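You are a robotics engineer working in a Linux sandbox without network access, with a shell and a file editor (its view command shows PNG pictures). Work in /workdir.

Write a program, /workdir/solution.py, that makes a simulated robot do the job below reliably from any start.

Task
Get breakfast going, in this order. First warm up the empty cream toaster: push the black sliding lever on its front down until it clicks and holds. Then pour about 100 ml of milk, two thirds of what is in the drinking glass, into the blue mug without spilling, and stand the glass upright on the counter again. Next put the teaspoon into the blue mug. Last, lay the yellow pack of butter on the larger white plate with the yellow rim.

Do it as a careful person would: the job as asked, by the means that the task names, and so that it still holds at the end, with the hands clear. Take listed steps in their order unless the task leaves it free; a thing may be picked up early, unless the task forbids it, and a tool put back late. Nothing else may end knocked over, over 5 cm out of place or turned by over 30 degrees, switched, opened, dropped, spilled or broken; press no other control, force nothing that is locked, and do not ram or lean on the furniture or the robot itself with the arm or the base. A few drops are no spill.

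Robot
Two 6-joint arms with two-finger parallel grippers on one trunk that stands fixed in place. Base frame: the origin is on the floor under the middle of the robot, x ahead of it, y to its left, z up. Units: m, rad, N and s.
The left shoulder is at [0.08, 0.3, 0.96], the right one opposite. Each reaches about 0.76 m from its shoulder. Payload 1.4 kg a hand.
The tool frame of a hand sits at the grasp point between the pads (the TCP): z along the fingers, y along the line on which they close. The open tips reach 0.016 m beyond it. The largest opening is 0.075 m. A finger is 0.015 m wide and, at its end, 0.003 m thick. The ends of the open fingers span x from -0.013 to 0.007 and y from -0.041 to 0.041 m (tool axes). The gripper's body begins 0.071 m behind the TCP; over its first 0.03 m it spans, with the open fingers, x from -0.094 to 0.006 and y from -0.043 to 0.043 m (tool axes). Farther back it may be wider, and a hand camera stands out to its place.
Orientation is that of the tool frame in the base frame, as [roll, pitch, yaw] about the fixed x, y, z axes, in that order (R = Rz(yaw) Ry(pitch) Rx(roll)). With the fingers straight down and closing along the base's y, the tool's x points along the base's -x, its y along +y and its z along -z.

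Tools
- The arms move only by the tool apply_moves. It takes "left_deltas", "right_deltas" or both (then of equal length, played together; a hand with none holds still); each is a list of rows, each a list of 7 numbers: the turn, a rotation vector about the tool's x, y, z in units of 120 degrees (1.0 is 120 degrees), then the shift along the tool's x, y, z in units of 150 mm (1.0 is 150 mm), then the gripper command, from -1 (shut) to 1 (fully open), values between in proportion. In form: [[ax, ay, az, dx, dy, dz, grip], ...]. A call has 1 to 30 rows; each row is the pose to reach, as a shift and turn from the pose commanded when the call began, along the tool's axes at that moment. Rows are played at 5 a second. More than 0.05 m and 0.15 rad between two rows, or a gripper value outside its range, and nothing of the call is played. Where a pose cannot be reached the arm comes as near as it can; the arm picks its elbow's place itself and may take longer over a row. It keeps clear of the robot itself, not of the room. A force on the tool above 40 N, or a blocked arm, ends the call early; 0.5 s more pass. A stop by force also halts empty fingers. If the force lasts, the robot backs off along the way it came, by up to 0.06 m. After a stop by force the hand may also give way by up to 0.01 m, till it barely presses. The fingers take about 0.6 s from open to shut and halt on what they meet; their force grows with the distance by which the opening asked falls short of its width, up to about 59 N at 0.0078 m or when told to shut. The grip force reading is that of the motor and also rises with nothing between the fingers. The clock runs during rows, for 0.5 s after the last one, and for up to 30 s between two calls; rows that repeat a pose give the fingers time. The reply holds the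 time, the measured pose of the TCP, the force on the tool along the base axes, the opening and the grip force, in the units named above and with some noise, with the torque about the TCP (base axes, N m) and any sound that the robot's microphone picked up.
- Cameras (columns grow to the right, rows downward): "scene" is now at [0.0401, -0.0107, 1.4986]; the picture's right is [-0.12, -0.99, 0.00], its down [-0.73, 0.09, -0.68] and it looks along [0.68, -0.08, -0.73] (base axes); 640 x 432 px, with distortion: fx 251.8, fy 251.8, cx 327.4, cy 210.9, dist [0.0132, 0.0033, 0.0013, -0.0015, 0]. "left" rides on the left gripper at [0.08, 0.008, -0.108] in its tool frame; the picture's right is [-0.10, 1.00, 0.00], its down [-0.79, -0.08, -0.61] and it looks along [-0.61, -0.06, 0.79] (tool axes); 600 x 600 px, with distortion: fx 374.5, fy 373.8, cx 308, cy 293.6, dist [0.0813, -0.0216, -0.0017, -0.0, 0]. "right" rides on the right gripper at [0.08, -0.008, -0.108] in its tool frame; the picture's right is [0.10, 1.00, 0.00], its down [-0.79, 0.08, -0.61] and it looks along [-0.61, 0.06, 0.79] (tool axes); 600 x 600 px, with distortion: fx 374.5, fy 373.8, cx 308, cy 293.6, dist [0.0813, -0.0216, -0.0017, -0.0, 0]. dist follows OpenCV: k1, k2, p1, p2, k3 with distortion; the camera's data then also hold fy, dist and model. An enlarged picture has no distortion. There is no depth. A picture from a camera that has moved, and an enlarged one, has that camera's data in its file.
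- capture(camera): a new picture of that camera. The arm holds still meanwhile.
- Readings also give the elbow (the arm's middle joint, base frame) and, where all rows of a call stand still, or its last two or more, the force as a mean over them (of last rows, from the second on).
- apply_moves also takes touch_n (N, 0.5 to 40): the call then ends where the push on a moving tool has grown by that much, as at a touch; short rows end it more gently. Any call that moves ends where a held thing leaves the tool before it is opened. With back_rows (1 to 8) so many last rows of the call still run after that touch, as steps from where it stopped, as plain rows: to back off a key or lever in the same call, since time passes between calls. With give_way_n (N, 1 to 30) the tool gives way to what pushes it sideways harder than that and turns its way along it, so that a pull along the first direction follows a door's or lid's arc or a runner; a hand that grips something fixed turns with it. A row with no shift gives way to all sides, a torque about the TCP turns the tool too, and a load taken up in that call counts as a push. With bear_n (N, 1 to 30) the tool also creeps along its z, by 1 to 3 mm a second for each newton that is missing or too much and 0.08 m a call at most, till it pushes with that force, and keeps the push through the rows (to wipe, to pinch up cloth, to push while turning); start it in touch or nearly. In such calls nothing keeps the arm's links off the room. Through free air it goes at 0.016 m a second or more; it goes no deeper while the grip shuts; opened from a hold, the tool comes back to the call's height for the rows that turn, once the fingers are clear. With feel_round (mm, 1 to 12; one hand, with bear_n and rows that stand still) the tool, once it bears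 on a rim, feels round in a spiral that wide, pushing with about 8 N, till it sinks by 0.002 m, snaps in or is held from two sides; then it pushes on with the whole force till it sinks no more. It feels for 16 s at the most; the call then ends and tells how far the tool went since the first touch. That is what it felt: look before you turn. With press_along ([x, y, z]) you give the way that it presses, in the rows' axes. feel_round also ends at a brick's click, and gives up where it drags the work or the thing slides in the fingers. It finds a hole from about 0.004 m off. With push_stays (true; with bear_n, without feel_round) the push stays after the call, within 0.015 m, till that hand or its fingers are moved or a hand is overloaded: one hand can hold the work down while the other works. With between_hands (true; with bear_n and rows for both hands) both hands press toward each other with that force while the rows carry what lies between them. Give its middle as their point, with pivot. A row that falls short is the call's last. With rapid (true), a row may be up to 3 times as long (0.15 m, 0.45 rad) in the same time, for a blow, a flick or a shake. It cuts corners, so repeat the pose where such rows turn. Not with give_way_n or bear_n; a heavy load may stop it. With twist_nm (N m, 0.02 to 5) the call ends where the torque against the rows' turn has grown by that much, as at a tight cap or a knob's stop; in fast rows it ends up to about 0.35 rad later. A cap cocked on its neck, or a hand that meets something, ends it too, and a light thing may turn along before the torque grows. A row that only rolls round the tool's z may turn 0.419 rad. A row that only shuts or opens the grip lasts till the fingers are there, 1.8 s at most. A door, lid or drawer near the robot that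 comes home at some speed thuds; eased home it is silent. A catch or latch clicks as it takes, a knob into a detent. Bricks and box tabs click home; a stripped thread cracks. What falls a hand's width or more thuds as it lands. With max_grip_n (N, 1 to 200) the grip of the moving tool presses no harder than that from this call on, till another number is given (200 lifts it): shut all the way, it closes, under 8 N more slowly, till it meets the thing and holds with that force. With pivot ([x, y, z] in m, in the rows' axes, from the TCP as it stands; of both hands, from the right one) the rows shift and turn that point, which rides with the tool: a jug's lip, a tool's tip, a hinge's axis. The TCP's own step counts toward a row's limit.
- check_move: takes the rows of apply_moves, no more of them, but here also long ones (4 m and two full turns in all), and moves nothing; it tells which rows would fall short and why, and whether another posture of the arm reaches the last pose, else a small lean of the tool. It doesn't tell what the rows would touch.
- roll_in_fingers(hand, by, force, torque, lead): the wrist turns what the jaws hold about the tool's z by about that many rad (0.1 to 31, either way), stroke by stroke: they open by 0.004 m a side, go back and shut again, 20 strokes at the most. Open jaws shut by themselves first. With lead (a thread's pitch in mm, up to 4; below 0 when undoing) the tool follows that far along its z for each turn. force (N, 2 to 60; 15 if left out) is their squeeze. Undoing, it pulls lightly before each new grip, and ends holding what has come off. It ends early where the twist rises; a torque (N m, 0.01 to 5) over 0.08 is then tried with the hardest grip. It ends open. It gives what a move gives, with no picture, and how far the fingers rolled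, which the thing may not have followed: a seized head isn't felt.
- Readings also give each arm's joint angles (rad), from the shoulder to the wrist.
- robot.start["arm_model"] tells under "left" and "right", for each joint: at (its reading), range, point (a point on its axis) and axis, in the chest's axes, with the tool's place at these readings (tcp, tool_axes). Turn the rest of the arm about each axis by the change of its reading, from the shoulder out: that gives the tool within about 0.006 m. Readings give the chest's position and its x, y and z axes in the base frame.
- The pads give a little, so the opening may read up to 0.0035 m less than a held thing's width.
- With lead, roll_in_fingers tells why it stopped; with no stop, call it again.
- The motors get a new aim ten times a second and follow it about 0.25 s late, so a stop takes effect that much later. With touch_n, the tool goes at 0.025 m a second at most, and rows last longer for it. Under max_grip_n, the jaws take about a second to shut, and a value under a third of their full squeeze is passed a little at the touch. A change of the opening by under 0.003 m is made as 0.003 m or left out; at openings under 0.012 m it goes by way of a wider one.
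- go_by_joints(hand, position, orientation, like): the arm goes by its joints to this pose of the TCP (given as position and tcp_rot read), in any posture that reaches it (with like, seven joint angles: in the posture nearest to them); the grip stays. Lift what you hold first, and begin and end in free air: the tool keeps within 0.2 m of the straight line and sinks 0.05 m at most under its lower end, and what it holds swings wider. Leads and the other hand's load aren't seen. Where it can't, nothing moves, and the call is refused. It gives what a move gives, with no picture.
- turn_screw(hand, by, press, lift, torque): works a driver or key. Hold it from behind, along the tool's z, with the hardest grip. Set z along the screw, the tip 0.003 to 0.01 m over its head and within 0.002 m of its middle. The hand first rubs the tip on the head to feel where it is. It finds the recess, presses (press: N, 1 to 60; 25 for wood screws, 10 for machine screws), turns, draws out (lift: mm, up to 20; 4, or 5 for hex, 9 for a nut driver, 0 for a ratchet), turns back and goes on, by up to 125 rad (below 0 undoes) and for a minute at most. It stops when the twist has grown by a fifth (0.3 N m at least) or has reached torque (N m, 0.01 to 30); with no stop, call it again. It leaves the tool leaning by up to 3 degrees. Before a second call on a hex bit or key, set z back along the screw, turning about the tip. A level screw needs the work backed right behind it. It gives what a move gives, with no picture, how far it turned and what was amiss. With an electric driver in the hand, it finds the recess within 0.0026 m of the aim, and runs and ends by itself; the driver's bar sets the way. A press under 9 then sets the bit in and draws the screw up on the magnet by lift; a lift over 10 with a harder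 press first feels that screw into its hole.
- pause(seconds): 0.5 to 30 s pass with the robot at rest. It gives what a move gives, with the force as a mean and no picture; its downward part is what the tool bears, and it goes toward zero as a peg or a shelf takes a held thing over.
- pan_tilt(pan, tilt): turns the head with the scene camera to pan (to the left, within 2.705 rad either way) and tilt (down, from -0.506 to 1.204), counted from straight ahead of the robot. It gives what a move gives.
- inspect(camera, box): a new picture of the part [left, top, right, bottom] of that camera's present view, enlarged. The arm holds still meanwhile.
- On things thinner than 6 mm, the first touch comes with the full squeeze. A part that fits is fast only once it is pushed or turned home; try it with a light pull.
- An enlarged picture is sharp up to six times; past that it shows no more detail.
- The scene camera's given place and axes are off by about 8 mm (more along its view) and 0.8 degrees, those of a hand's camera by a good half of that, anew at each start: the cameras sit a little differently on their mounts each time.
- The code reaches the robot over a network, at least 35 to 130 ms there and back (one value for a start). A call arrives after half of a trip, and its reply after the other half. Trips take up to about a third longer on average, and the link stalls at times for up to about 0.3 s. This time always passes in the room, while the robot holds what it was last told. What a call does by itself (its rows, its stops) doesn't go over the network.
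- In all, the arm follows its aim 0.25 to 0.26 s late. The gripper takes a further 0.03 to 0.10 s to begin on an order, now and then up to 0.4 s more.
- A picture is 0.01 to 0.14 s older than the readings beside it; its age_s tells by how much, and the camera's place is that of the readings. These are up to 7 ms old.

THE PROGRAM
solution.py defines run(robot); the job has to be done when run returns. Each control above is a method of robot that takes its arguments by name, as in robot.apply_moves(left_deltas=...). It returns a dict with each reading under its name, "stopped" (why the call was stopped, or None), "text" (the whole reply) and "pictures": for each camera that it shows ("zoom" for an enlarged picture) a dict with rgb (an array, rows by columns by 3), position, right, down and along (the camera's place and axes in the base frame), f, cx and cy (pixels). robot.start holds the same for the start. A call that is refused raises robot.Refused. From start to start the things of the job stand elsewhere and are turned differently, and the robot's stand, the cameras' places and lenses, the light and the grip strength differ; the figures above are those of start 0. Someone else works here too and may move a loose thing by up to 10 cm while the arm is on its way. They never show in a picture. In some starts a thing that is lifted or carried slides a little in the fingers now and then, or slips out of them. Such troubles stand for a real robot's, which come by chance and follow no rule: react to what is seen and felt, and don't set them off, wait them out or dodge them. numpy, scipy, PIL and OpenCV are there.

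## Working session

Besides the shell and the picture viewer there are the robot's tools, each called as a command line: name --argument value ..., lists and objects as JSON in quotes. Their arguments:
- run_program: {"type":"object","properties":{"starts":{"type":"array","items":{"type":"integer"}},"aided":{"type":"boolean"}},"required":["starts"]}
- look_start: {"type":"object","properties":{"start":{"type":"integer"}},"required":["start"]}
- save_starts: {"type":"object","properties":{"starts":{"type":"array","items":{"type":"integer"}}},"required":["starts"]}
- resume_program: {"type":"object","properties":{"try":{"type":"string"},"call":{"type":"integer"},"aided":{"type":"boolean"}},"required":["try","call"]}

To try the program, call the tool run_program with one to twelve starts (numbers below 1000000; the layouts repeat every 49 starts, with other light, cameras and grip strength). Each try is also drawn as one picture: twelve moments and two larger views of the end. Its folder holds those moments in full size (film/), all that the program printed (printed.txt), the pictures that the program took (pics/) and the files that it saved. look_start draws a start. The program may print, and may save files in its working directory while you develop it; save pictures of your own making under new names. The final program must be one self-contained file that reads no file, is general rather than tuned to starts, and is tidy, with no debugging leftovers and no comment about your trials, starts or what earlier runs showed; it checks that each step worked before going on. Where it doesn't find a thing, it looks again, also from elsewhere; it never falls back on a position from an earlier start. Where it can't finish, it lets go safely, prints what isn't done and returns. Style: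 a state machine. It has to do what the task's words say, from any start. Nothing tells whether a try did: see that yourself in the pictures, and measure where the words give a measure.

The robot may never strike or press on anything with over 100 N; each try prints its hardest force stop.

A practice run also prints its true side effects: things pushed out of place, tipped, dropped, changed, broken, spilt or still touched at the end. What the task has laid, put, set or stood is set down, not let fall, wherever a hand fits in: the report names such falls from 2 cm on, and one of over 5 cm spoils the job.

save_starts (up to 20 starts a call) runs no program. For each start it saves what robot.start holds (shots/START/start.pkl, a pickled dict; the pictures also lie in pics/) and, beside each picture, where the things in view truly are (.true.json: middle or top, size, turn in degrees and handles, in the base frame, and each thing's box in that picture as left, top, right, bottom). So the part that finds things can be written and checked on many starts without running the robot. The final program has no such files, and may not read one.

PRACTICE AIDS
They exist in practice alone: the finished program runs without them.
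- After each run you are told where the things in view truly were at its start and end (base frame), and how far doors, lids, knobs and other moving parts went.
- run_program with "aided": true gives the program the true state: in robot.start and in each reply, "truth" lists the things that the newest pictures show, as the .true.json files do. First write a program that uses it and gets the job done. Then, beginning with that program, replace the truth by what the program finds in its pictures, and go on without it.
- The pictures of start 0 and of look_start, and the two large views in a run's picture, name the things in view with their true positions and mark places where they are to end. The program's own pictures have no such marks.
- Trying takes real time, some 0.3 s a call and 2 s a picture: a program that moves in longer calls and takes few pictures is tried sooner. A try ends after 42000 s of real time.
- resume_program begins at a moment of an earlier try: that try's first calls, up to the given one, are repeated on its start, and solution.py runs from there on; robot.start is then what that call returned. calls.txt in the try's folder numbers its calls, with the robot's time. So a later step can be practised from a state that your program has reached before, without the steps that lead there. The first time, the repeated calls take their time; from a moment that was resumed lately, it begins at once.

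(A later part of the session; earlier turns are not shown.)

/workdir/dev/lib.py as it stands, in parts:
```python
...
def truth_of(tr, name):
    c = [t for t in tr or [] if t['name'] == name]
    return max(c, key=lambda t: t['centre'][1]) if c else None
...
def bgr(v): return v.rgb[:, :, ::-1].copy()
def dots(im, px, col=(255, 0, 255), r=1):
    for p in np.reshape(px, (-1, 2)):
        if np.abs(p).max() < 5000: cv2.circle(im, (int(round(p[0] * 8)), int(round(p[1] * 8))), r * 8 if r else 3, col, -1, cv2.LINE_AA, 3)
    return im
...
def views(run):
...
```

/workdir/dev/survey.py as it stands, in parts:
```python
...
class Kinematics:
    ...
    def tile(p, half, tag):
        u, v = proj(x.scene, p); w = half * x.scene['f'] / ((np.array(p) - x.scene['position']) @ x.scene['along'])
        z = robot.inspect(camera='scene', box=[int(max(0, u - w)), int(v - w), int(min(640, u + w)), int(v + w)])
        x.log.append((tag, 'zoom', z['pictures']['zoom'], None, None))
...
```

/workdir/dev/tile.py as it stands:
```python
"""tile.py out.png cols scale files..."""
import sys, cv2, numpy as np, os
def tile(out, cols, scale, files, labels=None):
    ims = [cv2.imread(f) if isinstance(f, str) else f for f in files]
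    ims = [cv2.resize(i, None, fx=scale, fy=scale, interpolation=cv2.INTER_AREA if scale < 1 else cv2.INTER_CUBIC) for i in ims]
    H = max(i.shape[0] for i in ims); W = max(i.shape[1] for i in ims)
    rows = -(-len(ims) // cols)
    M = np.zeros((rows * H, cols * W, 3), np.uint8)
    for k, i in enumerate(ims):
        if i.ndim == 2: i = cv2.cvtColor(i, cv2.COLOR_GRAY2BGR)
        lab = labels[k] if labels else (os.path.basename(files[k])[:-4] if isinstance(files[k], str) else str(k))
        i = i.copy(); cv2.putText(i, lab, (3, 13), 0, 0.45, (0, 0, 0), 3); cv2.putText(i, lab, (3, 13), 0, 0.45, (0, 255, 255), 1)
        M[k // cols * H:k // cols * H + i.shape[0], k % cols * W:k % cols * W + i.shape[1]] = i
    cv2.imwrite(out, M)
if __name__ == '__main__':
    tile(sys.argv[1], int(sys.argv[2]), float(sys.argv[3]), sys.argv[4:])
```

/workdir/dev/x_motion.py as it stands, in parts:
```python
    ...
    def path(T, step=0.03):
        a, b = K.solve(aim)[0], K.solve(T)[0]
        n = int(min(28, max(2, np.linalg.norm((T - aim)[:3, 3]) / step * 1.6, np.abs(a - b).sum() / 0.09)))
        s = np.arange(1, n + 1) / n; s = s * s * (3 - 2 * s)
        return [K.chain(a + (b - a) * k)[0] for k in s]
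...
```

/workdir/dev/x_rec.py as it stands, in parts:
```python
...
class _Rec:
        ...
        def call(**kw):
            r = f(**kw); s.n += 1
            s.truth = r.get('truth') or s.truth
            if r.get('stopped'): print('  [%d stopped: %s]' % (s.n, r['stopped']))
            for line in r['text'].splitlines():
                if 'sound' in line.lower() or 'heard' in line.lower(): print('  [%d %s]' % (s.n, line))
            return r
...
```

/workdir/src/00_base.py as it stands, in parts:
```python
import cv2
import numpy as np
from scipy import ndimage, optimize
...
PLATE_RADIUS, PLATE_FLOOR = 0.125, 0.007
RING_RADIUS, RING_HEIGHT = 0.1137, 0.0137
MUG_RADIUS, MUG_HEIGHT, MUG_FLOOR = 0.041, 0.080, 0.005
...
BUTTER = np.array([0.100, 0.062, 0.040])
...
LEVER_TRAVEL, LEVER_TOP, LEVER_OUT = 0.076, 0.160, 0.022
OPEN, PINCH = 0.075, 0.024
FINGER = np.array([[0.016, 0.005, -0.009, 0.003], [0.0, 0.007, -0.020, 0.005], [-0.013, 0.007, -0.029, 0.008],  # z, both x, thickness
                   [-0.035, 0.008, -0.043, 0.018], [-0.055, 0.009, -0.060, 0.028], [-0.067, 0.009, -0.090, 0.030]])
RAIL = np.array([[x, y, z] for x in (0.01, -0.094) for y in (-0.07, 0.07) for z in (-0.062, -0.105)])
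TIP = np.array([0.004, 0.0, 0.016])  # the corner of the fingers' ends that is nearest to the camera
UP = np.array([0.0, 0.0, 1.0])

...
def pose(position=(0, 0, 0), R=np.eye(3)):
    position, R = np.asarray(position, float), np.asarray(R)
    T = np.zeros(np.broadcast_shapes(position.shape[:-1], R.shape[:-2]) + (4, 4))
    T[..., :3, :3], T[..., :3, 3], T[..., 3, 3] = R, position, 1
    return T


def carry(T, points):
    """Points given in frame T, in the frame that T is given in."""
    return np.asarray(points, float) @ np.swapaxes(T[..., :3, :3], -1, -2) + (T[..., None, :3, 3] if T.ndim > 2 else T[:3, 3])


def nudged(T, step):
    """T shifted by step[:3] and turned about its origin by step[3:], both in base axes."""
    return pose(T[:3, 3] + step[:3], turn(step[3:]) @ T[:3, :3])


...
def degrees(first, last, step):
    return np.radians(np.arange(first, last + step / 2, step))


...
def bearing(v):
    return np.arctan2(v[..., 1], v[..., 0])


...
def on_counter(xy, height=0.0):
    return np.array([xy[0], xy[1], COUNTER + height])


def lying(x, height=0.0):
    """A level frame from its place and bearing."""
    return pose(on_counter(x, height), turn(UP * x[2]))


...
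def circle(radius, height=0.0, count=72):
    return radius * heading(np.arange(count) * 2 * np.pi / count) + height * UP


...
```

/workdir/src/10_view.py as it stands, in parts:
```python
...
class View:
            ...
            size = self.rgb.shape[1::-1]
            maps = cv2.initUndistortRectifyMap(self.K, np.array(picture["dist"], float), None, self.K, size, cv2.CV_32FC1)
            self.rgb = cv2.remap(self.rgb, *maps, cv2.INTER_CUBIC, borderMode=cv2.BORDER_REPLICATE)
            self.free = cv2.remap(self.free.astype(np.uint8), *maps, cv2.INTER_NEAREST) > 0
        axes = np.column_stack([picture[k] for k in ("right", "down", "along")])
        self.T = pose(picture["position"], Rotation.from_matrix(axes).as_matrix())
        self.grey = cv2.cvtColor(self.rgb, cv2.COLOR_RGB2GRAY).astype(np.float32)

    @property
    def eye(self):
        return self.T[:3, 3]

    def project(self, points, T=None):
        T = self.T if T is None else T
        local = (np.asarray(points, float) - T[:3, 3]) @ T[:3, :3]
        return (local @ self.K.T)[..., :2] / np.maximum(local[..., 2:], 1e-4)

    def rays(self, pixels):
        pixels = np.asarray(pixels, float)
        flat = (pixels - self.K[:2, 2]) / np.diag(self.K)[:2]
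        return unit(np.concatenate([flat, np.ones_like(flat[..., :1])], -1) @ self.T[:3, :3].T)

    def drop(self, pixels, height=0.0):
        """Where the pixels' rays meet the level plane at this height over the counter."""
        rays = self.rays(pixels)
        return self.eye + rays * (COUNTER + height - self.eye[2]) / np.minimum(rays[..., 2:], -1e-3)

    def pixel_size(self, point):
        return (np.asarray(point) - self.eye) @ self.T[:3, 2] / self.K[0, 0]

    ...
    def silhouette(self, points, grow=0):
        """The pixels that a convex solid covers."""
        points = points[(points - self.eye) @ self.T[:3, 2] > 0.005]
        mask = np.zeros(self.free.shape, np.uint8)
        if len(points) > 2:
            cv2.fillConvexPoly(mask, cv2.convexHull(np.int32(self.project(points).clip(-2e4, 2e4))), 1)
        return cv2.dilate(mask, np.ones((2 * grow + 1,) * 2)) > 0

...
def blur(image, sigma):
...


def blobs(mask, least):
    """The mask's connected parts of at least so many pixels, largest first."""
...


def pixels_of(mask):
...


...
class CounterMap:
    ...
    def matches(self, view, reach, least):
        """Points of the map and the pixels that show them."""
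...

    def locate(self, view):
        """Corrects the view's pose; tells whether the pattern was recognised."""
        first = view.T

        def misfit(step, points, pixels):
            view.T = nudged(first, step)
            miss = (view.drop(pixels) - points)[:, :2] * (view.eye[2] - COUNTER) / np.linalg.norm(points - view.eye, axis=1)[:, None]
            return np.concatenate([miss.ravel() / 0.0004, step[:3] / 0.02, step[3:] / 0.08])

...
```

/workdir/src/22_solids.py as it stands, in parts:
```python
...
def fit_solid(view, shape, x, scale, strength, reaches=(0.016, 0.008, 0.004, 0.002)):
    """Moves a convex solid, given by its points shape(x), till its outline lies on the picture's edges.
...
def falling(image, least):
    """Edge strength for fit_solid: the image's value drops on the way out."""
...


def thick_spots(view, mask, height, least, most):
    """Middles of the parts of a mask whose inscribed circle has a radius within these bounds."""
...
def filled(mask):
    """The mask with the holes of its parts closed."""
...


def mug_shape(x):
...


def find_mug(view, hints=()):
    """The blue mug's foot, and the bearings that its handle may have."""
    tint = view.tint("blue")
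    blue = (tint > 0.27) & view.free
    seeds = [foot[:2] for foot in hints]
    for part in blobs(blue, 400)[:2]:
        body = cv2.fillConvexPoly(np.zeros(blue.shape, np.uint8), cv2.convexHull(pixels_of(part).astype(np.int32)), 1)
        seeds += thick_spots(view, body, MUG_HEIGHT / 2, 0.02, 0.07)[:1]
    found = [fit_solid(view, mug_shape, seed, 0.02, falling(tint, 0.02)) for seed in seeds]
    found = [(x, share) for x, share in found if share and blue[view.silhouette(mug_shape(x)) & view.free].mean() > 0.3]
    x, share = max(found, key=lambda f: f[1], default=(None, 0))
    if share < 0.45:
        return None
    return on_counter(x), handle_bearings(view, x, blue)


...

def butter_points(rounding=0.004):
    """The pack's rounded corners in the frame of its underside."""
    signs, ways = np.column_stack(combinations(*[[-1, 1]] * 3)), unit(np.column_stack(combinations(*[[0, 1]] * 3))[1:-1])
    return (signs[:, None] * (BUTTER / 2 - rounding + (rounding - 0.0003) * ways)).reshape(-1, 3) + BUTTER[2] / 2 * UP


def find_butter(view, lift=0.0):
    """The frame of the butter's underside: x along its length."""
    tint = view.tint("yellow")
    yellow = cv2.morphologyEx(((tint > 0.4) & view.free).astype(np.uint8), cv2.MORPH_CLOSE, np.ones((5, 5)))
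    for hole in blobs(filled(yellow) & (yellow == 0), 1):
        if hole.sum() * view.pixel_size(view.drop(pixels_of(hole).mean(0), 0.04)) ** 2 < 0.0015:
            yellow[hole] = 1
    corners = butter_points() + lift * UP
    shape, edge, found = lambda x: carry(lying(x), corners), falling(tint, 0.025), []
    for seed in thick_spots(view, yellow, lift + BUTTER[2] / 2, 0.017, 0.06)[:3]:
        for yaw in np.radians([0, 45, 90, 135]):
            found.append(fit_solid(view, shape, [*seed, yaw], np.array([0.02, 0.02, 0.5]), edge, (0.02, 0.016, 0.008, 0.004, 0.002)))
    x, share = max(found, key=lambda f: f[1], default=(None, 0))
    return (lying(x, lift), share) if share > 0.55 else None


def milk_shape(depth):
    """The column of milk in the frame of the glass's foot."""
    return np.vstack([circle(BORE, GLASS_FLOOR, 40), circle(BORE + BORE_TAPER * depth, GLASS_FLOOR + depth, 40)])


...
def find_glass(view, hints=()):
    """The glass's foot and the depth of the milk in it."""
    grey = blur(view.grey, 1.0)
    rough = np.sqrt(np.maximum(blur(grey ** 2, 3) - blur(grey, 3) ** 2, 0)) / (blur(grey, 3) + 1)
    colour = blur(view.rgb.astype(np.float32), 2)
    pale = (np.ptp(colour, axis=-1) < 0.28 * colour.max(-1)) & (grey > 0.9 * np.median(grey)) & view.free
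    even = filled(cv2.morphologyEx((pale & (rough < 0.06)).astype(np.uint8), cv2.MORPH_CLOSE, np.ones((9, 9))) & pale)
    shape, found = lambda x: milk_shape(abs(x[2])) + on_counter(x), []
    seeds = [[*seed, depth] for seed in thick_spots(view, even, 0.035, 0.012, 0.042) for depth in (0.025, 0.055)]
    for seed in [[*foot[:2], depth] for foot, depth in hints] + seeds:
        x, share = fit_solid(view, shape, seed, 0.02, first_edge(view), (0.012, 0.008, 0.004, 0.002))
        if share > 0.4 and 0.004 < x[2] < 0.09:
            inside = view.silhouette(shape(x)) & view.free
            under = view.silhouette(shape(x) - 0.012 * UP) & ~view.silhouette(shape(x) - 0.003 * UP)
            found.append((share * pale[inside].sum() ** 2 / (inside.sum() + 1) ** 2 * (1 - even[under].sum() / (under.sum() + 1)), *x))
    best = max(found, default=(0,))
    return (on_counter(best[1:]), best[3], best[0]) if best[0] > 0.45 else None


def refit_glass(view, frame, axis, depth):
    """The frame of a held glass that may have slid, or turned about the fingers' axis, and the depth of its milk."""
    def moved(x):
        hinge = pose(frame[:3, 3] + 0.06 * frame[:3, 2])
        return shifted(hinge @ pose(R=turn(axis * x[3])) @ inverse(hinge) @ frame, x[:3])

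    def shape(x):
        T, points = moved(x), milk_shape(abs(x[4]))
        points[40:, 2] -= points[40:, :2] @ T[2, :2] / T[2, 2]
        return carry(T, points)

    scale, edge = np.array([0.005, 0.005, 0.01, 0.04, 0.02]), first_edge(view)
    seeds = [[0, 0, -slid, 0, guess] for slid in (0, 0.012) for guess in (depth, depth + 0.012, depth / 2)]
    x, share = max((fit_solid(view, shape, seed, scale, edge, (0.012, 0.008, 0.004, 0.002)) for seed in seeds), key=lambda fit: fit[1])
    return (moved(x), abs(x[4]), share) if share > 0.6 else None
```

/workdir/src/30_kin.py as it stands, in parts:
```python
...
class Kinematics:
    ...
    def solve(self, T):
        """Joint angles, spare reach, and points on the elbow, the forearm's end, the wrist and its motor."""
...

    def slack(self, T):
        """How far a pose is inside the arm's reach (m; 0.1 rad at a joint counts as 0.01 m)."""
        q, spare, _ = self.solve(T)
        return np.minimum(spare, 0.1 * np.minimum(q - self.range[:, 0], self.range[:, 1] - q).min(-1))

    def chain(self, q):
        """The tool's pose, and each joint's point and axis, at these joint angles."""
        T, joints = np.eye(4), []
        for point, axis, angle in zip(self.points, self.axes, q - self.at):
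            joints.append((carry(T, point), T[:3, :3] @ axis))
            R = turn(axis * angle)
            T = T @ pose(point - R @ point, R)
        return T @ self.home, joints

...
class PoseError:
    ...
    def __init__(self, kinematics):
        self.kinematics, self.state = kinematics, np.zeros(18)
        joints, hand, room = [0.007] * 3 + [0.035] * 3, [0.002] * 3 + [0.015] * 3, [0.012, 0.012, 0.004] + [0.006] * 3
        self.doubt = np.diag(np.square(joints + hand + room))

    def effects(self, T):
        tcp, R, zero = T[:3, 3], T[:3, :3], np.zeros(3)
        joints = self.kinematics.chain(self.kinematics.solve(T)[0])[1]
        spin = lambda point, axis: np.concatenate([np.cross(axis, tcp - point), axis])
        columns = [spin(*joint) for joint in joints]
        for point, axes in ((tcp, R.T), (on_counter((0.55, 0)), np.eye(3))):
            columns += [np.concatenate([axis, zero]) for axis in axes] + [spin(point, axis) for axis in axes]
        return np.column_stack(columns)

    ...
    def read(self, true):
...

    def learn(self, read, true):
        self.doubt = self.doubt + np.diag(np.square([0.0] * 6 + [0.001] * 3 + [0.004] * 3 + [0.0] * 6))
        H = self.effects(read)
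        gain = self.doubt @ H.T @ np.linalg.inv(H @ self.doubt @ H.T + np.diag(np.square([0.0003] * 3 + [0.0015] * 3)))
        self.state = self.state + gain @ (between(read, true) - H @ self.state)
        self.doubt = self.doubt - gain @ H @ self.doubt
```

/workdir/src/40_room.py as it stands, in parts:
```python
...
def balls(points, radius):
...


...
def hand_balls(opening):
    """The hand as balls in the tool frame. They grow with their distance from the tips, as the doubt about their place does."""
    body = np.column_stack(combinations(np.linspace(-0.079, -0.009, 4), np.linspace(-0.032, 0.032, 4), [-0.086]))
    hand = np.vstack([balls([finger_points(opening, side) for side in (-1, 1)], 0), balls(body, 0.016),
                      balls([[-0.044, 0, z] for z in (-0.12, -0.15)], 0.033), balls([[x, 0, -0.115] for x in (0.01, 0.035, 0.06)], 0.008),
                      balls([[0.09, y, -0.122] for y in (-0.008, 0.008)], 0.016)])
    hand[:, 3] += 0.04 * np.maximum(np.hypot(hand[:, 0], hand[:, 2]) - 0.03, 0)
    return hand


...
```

```bash
cd /workdir; cat > /tmp/t41.py <<'EOF'
import sys; sys.path.insert(0,'/workdir/dev')
from lib import *
L=views('2')
for i in (26,55,72,78,76):
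    v=L[i]['view']; print(i,L[i]['by'],find_mug(v))
    tint=v.tint('blue'); blue=(tint>0.27)&v.free
    for part in blobs(blue,400)[:2]:
        body=cv2.fillConvexPoly(np.zeros(blue.shape,np.uint8),cv2.convexHull(pixels_of(part).astype(np.int32)),1)
        for seed in thick_spots(v,body,0.04,0.02,0.07)[:1]:
            x,sh=fit_solid(v,mug_shape,seed,0.02,falling(tint,0.02)); print('   ',part.sum(),seed,x,sh,blue[v.silhouette(mug_shape(x))&v.free].mean())
EOF
python3 /tmp/t41.py
```

```text
26 survey None
    8191 [ 0.4686 -0.3814] [ 0.4681 -0.378 ] 0.19166666666666668 0.4332007119673333
55 glance None
    17572 [ 0.4711 -0.3801] [ 0.4681 -0.3778] 0.18333333333333332 0.4453269857178652
72 glance None
78 glance None
    17445 [ 0.4714 -0.3791] [ 0.468  -0.3777] 0.18333333333333332 0.44656787256065233
76 put_spoon None
    17573 [ 0.4714 -0.3803] [ 0.4666 -0.3766] 0.2247191011235955 0.48891700126505694
```

```bash
cd /workdir; cat > /tmp/t41.py <<'EOF'
import sys; sys.path.insert(0,'/workdir/dev')
from lib import *
L=views('2'); v=L[55]['view']; print(truth_of(L[55]['truth'],'enamel mug'), v.T)
im=bgr(v); dots(im,v.project(mug_shape([0.4681,-0.3778])),r=1)
t=v.tint('blue')
tile('/tmp/a.png',2,1.0,[im,cv2.cvtColor(np.uint8((t*255).clip(0,255)),cv2.COLOR_GRAY2BGR)],['a','b'])
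for s in '0 1 2 4 5 6 7 10 51'.split():
    L=views(s); i=[i for i,e in enumerate(L) if e['by']=='set_down'][0]; i=[k for k in range(i,len(L)) if L[k]['cam']=='zoom'][1]; v=L[i]['view']
    tint=v.tint('blue'); blue=(tint>0.27)&v.free
    part=blobs(blue,400)[0]
    body=cv2.fillConvexPoly(np.zeros(blue.shape,np.uint8),cv2.convexHull(pixels_of(part).astype(np.int32)),1)
    seed=thick_spots(v,body,0.04,0.02,0.07)[0]
    x,sh=fit_solid(v,mug_shape,seed,0.02,falling(tint,0.02))
    sh3=lambda x: (mug_shape([0,0])-on_counter((0,0)))*x[2]+on_counter(x)
    x3,s3=fit_solid(v,sh3,[*x,1],np.array([0.02,0.02,0.3]),falling(tint,0.02))
    m=[t for t in L[i]['truth'] if t['name']=='enamel mug']; m=max(m,key=lambda t:t['centre'][1])
    print(s,x,'%.2f'%sh,x3,'%.2f'%s3,m['size'],m['centre'],m['yaw'])
EOF
python3 /tmp/t41.py
```

```text
{'name': 'enamel mug', 'centre': [0.494, -0.402, 0.93], 'size': [0.121, 0.082, 0.08], 'yaw': -89.0, 'tilt': 0, 'foot_top_z': [0.89, 0.97], 'handles': [[0.495, -0.455, 0.936]]} [[-0.0011 -0.7308  0.6826  0.0408]
 [-1.      0.005   0.0037 -0.0001]
 [-0.0061 -0.6826 -0.7308  1.4981]
 [ 0.      0.      0.      1.    ]]
0 [ 0.5757 -0.3174] 0.93 [ 0.5757 -0.3173  1.012 ] 0.93 [0.121, 0.082, 0.08] [0.569, -0.354, 0.93] -106.0
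1 [ 0.541  -0.4265] 0.83 [ 0.5411 -0.4263  1.0125] 0.88 [0.121, 0.082, 0.08] [0.552, -0.449, 0.93] -116.0
2 [ 0.4681 -0.3778] 0.18 [ 0.4656 -0.3725  0.931 ] 0.28 [0.121, 0.082, 0.08] [0.494, -0.402, 0.93] -89.0
4 [ 0.5777 -0.3875] 0.84 [ 0.5776 -0.3867  1.0128] 0.90 [0.121, 0.082, 0.08] [0.586, -0.38, 0.93] 75.0
5 [ 0.5729 -0.3696] 0.88 [ 0.5727 -0.3697  1.0131] 0.93 [0.121, 0.082, 0.08] [0.551, -0.38, 0.93] -164.0
6 [ 0.5535 -0.379 ] 0.87 [ 0.5533 -0.3791  1.0127] 0.92 [0.121, 0.082, 0.08] [0.565, -0.402, 0.93] -88.0
7 [ 0.6797 -0.3191] 0.79 [ 0.6791 -0.3192  1.0117] 0.81 [0.121, 0.082, 0.08] [0.68, -0.337, 0.93] -69.0
10 [ 0.5782 -0.4767] 0.88 [ 0.5784 -0.4767  1.0129] 0.92 [0.121, 0.082, 0.08] [0.594, -0.486, 0.93] -76.0
51 [ 0.4944 -0.386 ] 0.88 [ 0.4942 -0.3858  1.0109] 0.90 [0.121, 0.082, 0.08] [0.494, -0.402, 0.93] -89.0
```

View /tmp/a.png

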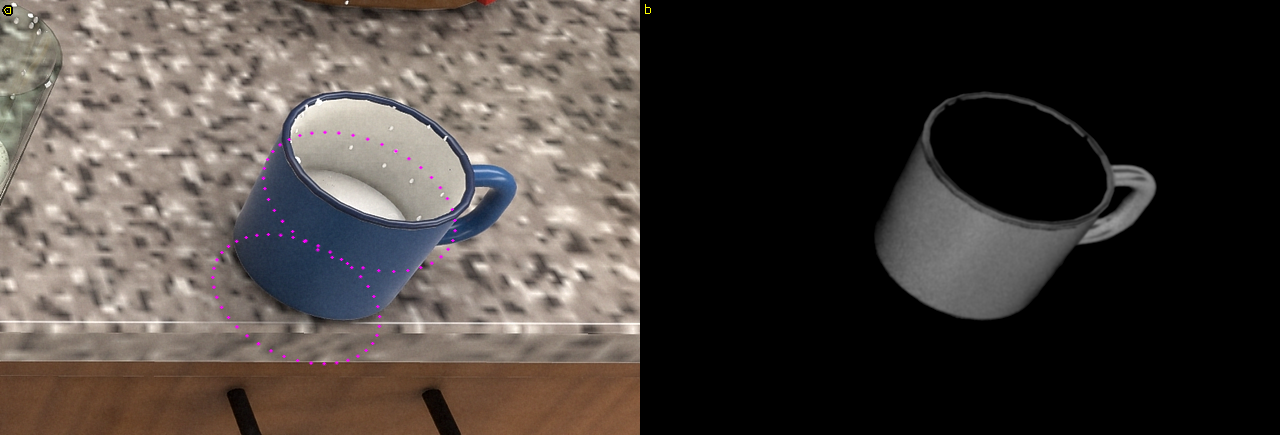

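```bash
cd /workdir; cp -r src /tmp/src_before_ctx5; cp -r src dev/src_v012; python3 - <<'EOF'
import re
def sub(path, old, new, count=1):
    t=open(path).read(); assert t.count(old)>=1,(path,old); assert count!=1 or t.count(old)==1,(path,old,t.count(old)); open(path,'w').write(t.replace(old,new))
def cut(path, first, last, new):
    t=open(path).read(); a=t.index(first); b=t.index(last,a) if last else len(t); open(path,'w').write(t[:a]+new+t[b:])

# ---- base
p='src/00_base.py'
sub(p,'import cv2\nimport numpy','''"""Breakfast: start the toaster, pour milk into the blue mug, put the teaspoon into it and lay the butter on the plate.

The head's camera maps the counter and finds the things by their known shapes. The hands' cameras locate
themselves on that map, since the joints are soft. `Job`, at the end of the file, is the state machine.
"""
import time

import cv2
import numpy''')
sub(p,'0.1137, 0.0137','0.1145, 0.0137')
sub(p,'OPEN, PINCH = 0.075, 0.024\n','OPEN, PINCH = 0.075, 0.024\nNEAR = 0.05  # the last stretch to a grasp, and the first away from it, runs along the fingers\n')

# ---- localiser
p='src/10_view.py'
cut(p,'    def locate(self, view):',None,'''    def locate(self, view, hand, mount, spread):
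        """The step from a hand's supposed pose to its true one, and what is left of that pose's covariance `spread`.

        None if its camera's view doesn't show the pattern."""
        whiten = np.linalg.cholesky(np.linalg.inv(spread)).T

        def misses(step, points, pixels):
            view.T = nudged(hand, step) @ mount
            far = np.linalg.norm(points - view.eye, axis=1)[:, None]
            return (view.project(points) - pixels) / view.K[0, 0] * far / (0.0002 + 0.0006 * far)

        def misfit(step, points, pixels):
            return np.concatenate([misses(step, points, pixels).ravel() * np.sqrt(min(1, 15 / len(points))), whiten @ step])

        def settle(step, reaches):
            for reach in reaches:
                view.T = nudged(hand, step) @ mount
                points, pixels = self.matches(view, reach, np.interp(reach, (4, 14), (0.5, 0.42)))
                if len(points) < 8:
                    return None
                seen = view.drop(pixels)[:, :2] * 1000
                good = cv2.estimateAffine2D(seen, points[:, :2] * 1000, ransacReprojThreshold=1.2 + reach / 12)[1].ravel() > 0
                if good.sum() < 7:
                    return None
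                best = optimize.least_squares(misfit, step, args=(points[good], pixels[good]), x_scale=0.01, method="lm")
                step = best.x
            good = np.linalg.norm(misses(step, points, pixels), axis=1) < 3
            if good.sum() < max(15, 0.6 * len(good)) or np.linalg.norm(step[:3]) > 0.08 or np.linalg.norm(step[3:]) > 0.2:
                return None
            return (step, np.linalg.inv(best.jac.T @ best.jac)) if np.linalg.eigvalsh(np.cov(points[good, :2].T))[1] > 0.015 ** 2 else None

        found = settle(np.zeros(6), (14, 8, 4))
        for axis, lean in ((0, 0), (0, 0.06), (0, -0.06), (2, 0.06), (2, -0.06)):
            found = found or settle(np.concatenate([np.zeros(3), lean * (hand @ mount)[:3, axis]]), (50, 20, 8, 4))
        return found
''')

p='src/30_kin.py'
cut(p,'    def slack(self, T):','    def chain','''    def slack(self, T):
        """How far a pose is inside the arm's reach (m; 0.1 rad at a joint counts as 0.01 m), with the camera clear of the shoulder."""
        q, spare, _ = self.solve(T)
        clear = np.linalg.norm((carry(T, [CAMERA])[..., 0, :] - self.base)[..., :2], axis=-1) - 0.13
        return np.minimum.reduce([spare, clear, 0.1 * np.minimum(q - self.range[:, 0], self.range[:, 1] - q).min(-1)])

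''')
cut(p,'    def learn(self, read, true):',None,'''    def spread(self, read):
        """The covariance of the hand's pose. The doubt grows with the way that the joints have gone since the last call."""
        q = self.kinematics.solve(read)[0]
        way, self.joints = min(np.abs(q - self.joints).sum(), 2.0), q
        self.doubt = self.doubt + (way + 0.1) * np.diag(np.square(np.repeat([0.001, 0.005, 0.001, 0.002, 0, 0], 3)))
        H = self.effects(read)
        return H @ self.doubt @ H.T

    def learn(self, read, step, left):
        """Takes in a measured step to the true pose, and the covariance that is left after it."""
        H = self.effects(read)
        spread = H @ self.doubt @ H.T
        gain = self.doubt @ H.T @ np.linalg.inv(spread)
        self.state, self.doubt = self.state + gain @ step, self.doubt - gain @ (spread - left) @ gain.T
''')
sub(p,'''        self.kinematics, self.state = kinematics, np.zeros(18)
''','''        self.kinematics, self.joints, self.state = kinematics, kinematics.at, np.zeros(18)
''')
sub(p,'''    def effects(self, T):
''','''    @property
    def shift(self):
        """How far the map's frame lies from the robot's."""
        return self.state[12:15]

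    def effects(self, T):
''')
sub('src/00_base.py','UP = np.array','CAMERA = np.array([0.09, 0.0, -0.122])\nUP = np.array')
sub('src/40_room.py','balls([[0.09, y, -0.122] for y in (-0.008, 0.008)], 0.016)','balls([CAMERA + (0, y, 0) for y in (-0.008, 0.008)], 0.016)')
t=open('src/40_room.py').read(); open('src/40_room.py','w').write('\n\n'+t.lstrip('\n'))
t=open('src/30_kin.py').read(); open('src/30_kin.py','w').write('\n\n'+t.strip('\n')+'\n')
for f in ('21_spoon','22_solids','23_toaster','20_plate','10_view','50_arm','60_plans','70_job'):
    t=open(f'src/{f}.py').read(); open(f'src/{f}.py','w').write('\n\n'+t.strip('\n')+'\n')

# ---- finding
p='src/22_solids.py'
sub(p,'''        seeds += thick_spots(view, body, MUG_HEIGHT / 2, 0.02, 0.07)[:1]
''','''        seeds += [spot for share in (0.5, 0.25) for spot in thick_spots(view, body, share * MUG_HEIGHT, 0.02, 0.07)[:1]]
''')
sub(p,'''def butter_points(''','''def mug_is_missing(view, foot):
    """Whether the view shows something other than blue where the mug's wall should be."""
    wall = view.silhouette(np.vstack([circle(MUG_RADIUS - 0.007, height) for height in (0.008, 0.07)]) + foot)
    wall &= view.free & ~view.silhouette(circle(MUG_RADIUS + 0.004, MUG_HEIGHT) + foot)
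    return wall.sum() * view.pixel_size(foot) ** 2 > 0.0003 and (view.tint("blue")[wall] > 0.2).mean() < 0.85


def dark_in_mug(view, foot):
    """The area of thin dark things that show against the mug's white inside."""
    size, grey = view.pixel_size(foot + MUG_HEIGHT * UP), blur(view.grey, 0.7)
    inside = view.silhouette(circle(MUG_RADIUS - 0.007, MUG_HEIGHT) + foot) & view.free
    beside = cv2.morphologyEx(grey * inside, cv2.MORPH_CLOSE, np.ones((int(0.014 / size),) * 2))
    return (inside & (grey < 0.7 * beside)).sum() * size ** 2


def butter_points(''')
cut(p,'def find_butter','def milk_shape','''def find_butter(view, lift, hint=None):
    """The frame of the butter's underside: x along its length."""
    tint, corners = view.tint("yellow"), butter_points() + lift * UP
    shape, edge = lambda x: carry(lying(x), corners), falling(tint, 0.025)
    if hint is not None:
        x, share = fit_solid(view, shape, [*hint[:2, 3], bearing(hint[:3, 0])], np.array([0.005, 0.005, 0.05]), edge, (0.008, 0.004, 0.002))
        if share > 0.7:
            return lying(x, lift)
    yellow = cv2.morphologyEx(((tint > 0.4) & view.free).astype(np.uint8), cv2.MORPH_CLOSE, np.ones((5, 5)))
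    for hole in blobs(filled(yellow) & (yellow == 0), 1):
        if hole.sum() * view.pixel_size(view.drop(pixels_of(hole).mean(0), 0.04)) ** 2 < 0.0015:
            yellow[hole] = 1
    seeds = [[*spot, yaw] for spot in thick_spots(view, yellow, lift + BUTTER[2] / 2, 0.017, 0.06)[:3] for yaw in degrees(0, 135, 45)]
    found = [fit_solid(view, shape, seed, np.array([0.02, 0.02, 0.5]), edge, (0.02, 0.016, 0.008, 0.004, 0.002)) for seed in seeds]
    x, share = max(found, key=lambda fit: fit[1], default=(None, 0))
    return lying(x, lift) if share > 0.55 else None


''')
sub(p,'return (on_counter(best[1:]), best[3], best[0]) if','return (on_counter(best[1:]), best[3]) if')
sub(p,'return (moved(x), abs(x[4]), share) if share > 0.6 else None','return (moved(x), abs(x[4])) if share > 0.6 else None')
EOF
cat > /tmp/t36.py <<'EOF'
import sys; sys.path.insert(0,'/workdir/dev')
from lib import *
ims=[];names=[]
for s in '0 1 2 4 5 6 10 51'.split():
    L=views(s); a=[i for i,e in enumerate(L) if e['by']=='set_down'][0]; a=[i for i in range(a,len(L)) if L[i]['cam']=='zoom'][1]
    b=[i for i,e in enumerate(L) if e['by']=='put_spoon'][-1]; o=[]
    for i in (a,b+1):
        v=L[i]['view']; f=find_mug(v)
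        if f is None: o.append('none'); continue
        o.append('%.0f'%(1e6*dark_in_mug(v,f[0]))); im=bgr(v)
        c=np.int32(v.project(f[0]+0.07*UP)).clip(130,np.array(im.shape[1::-1])-130); ims.append(im[c[1]-130:c[1]+130,c[0]-130:c[0]+130].copy()); names.append('%s:%d'%(s,i))
    print(s,*o)
tile('/tmp/a.png',6,0.85,ims,names)
EOF
python3 /tmp/t36.py
```

```text
0 27 129
1 9 49
2 67 262
4 13 55
5 42 186
6 32 192
10 6 67
51 75 136
```

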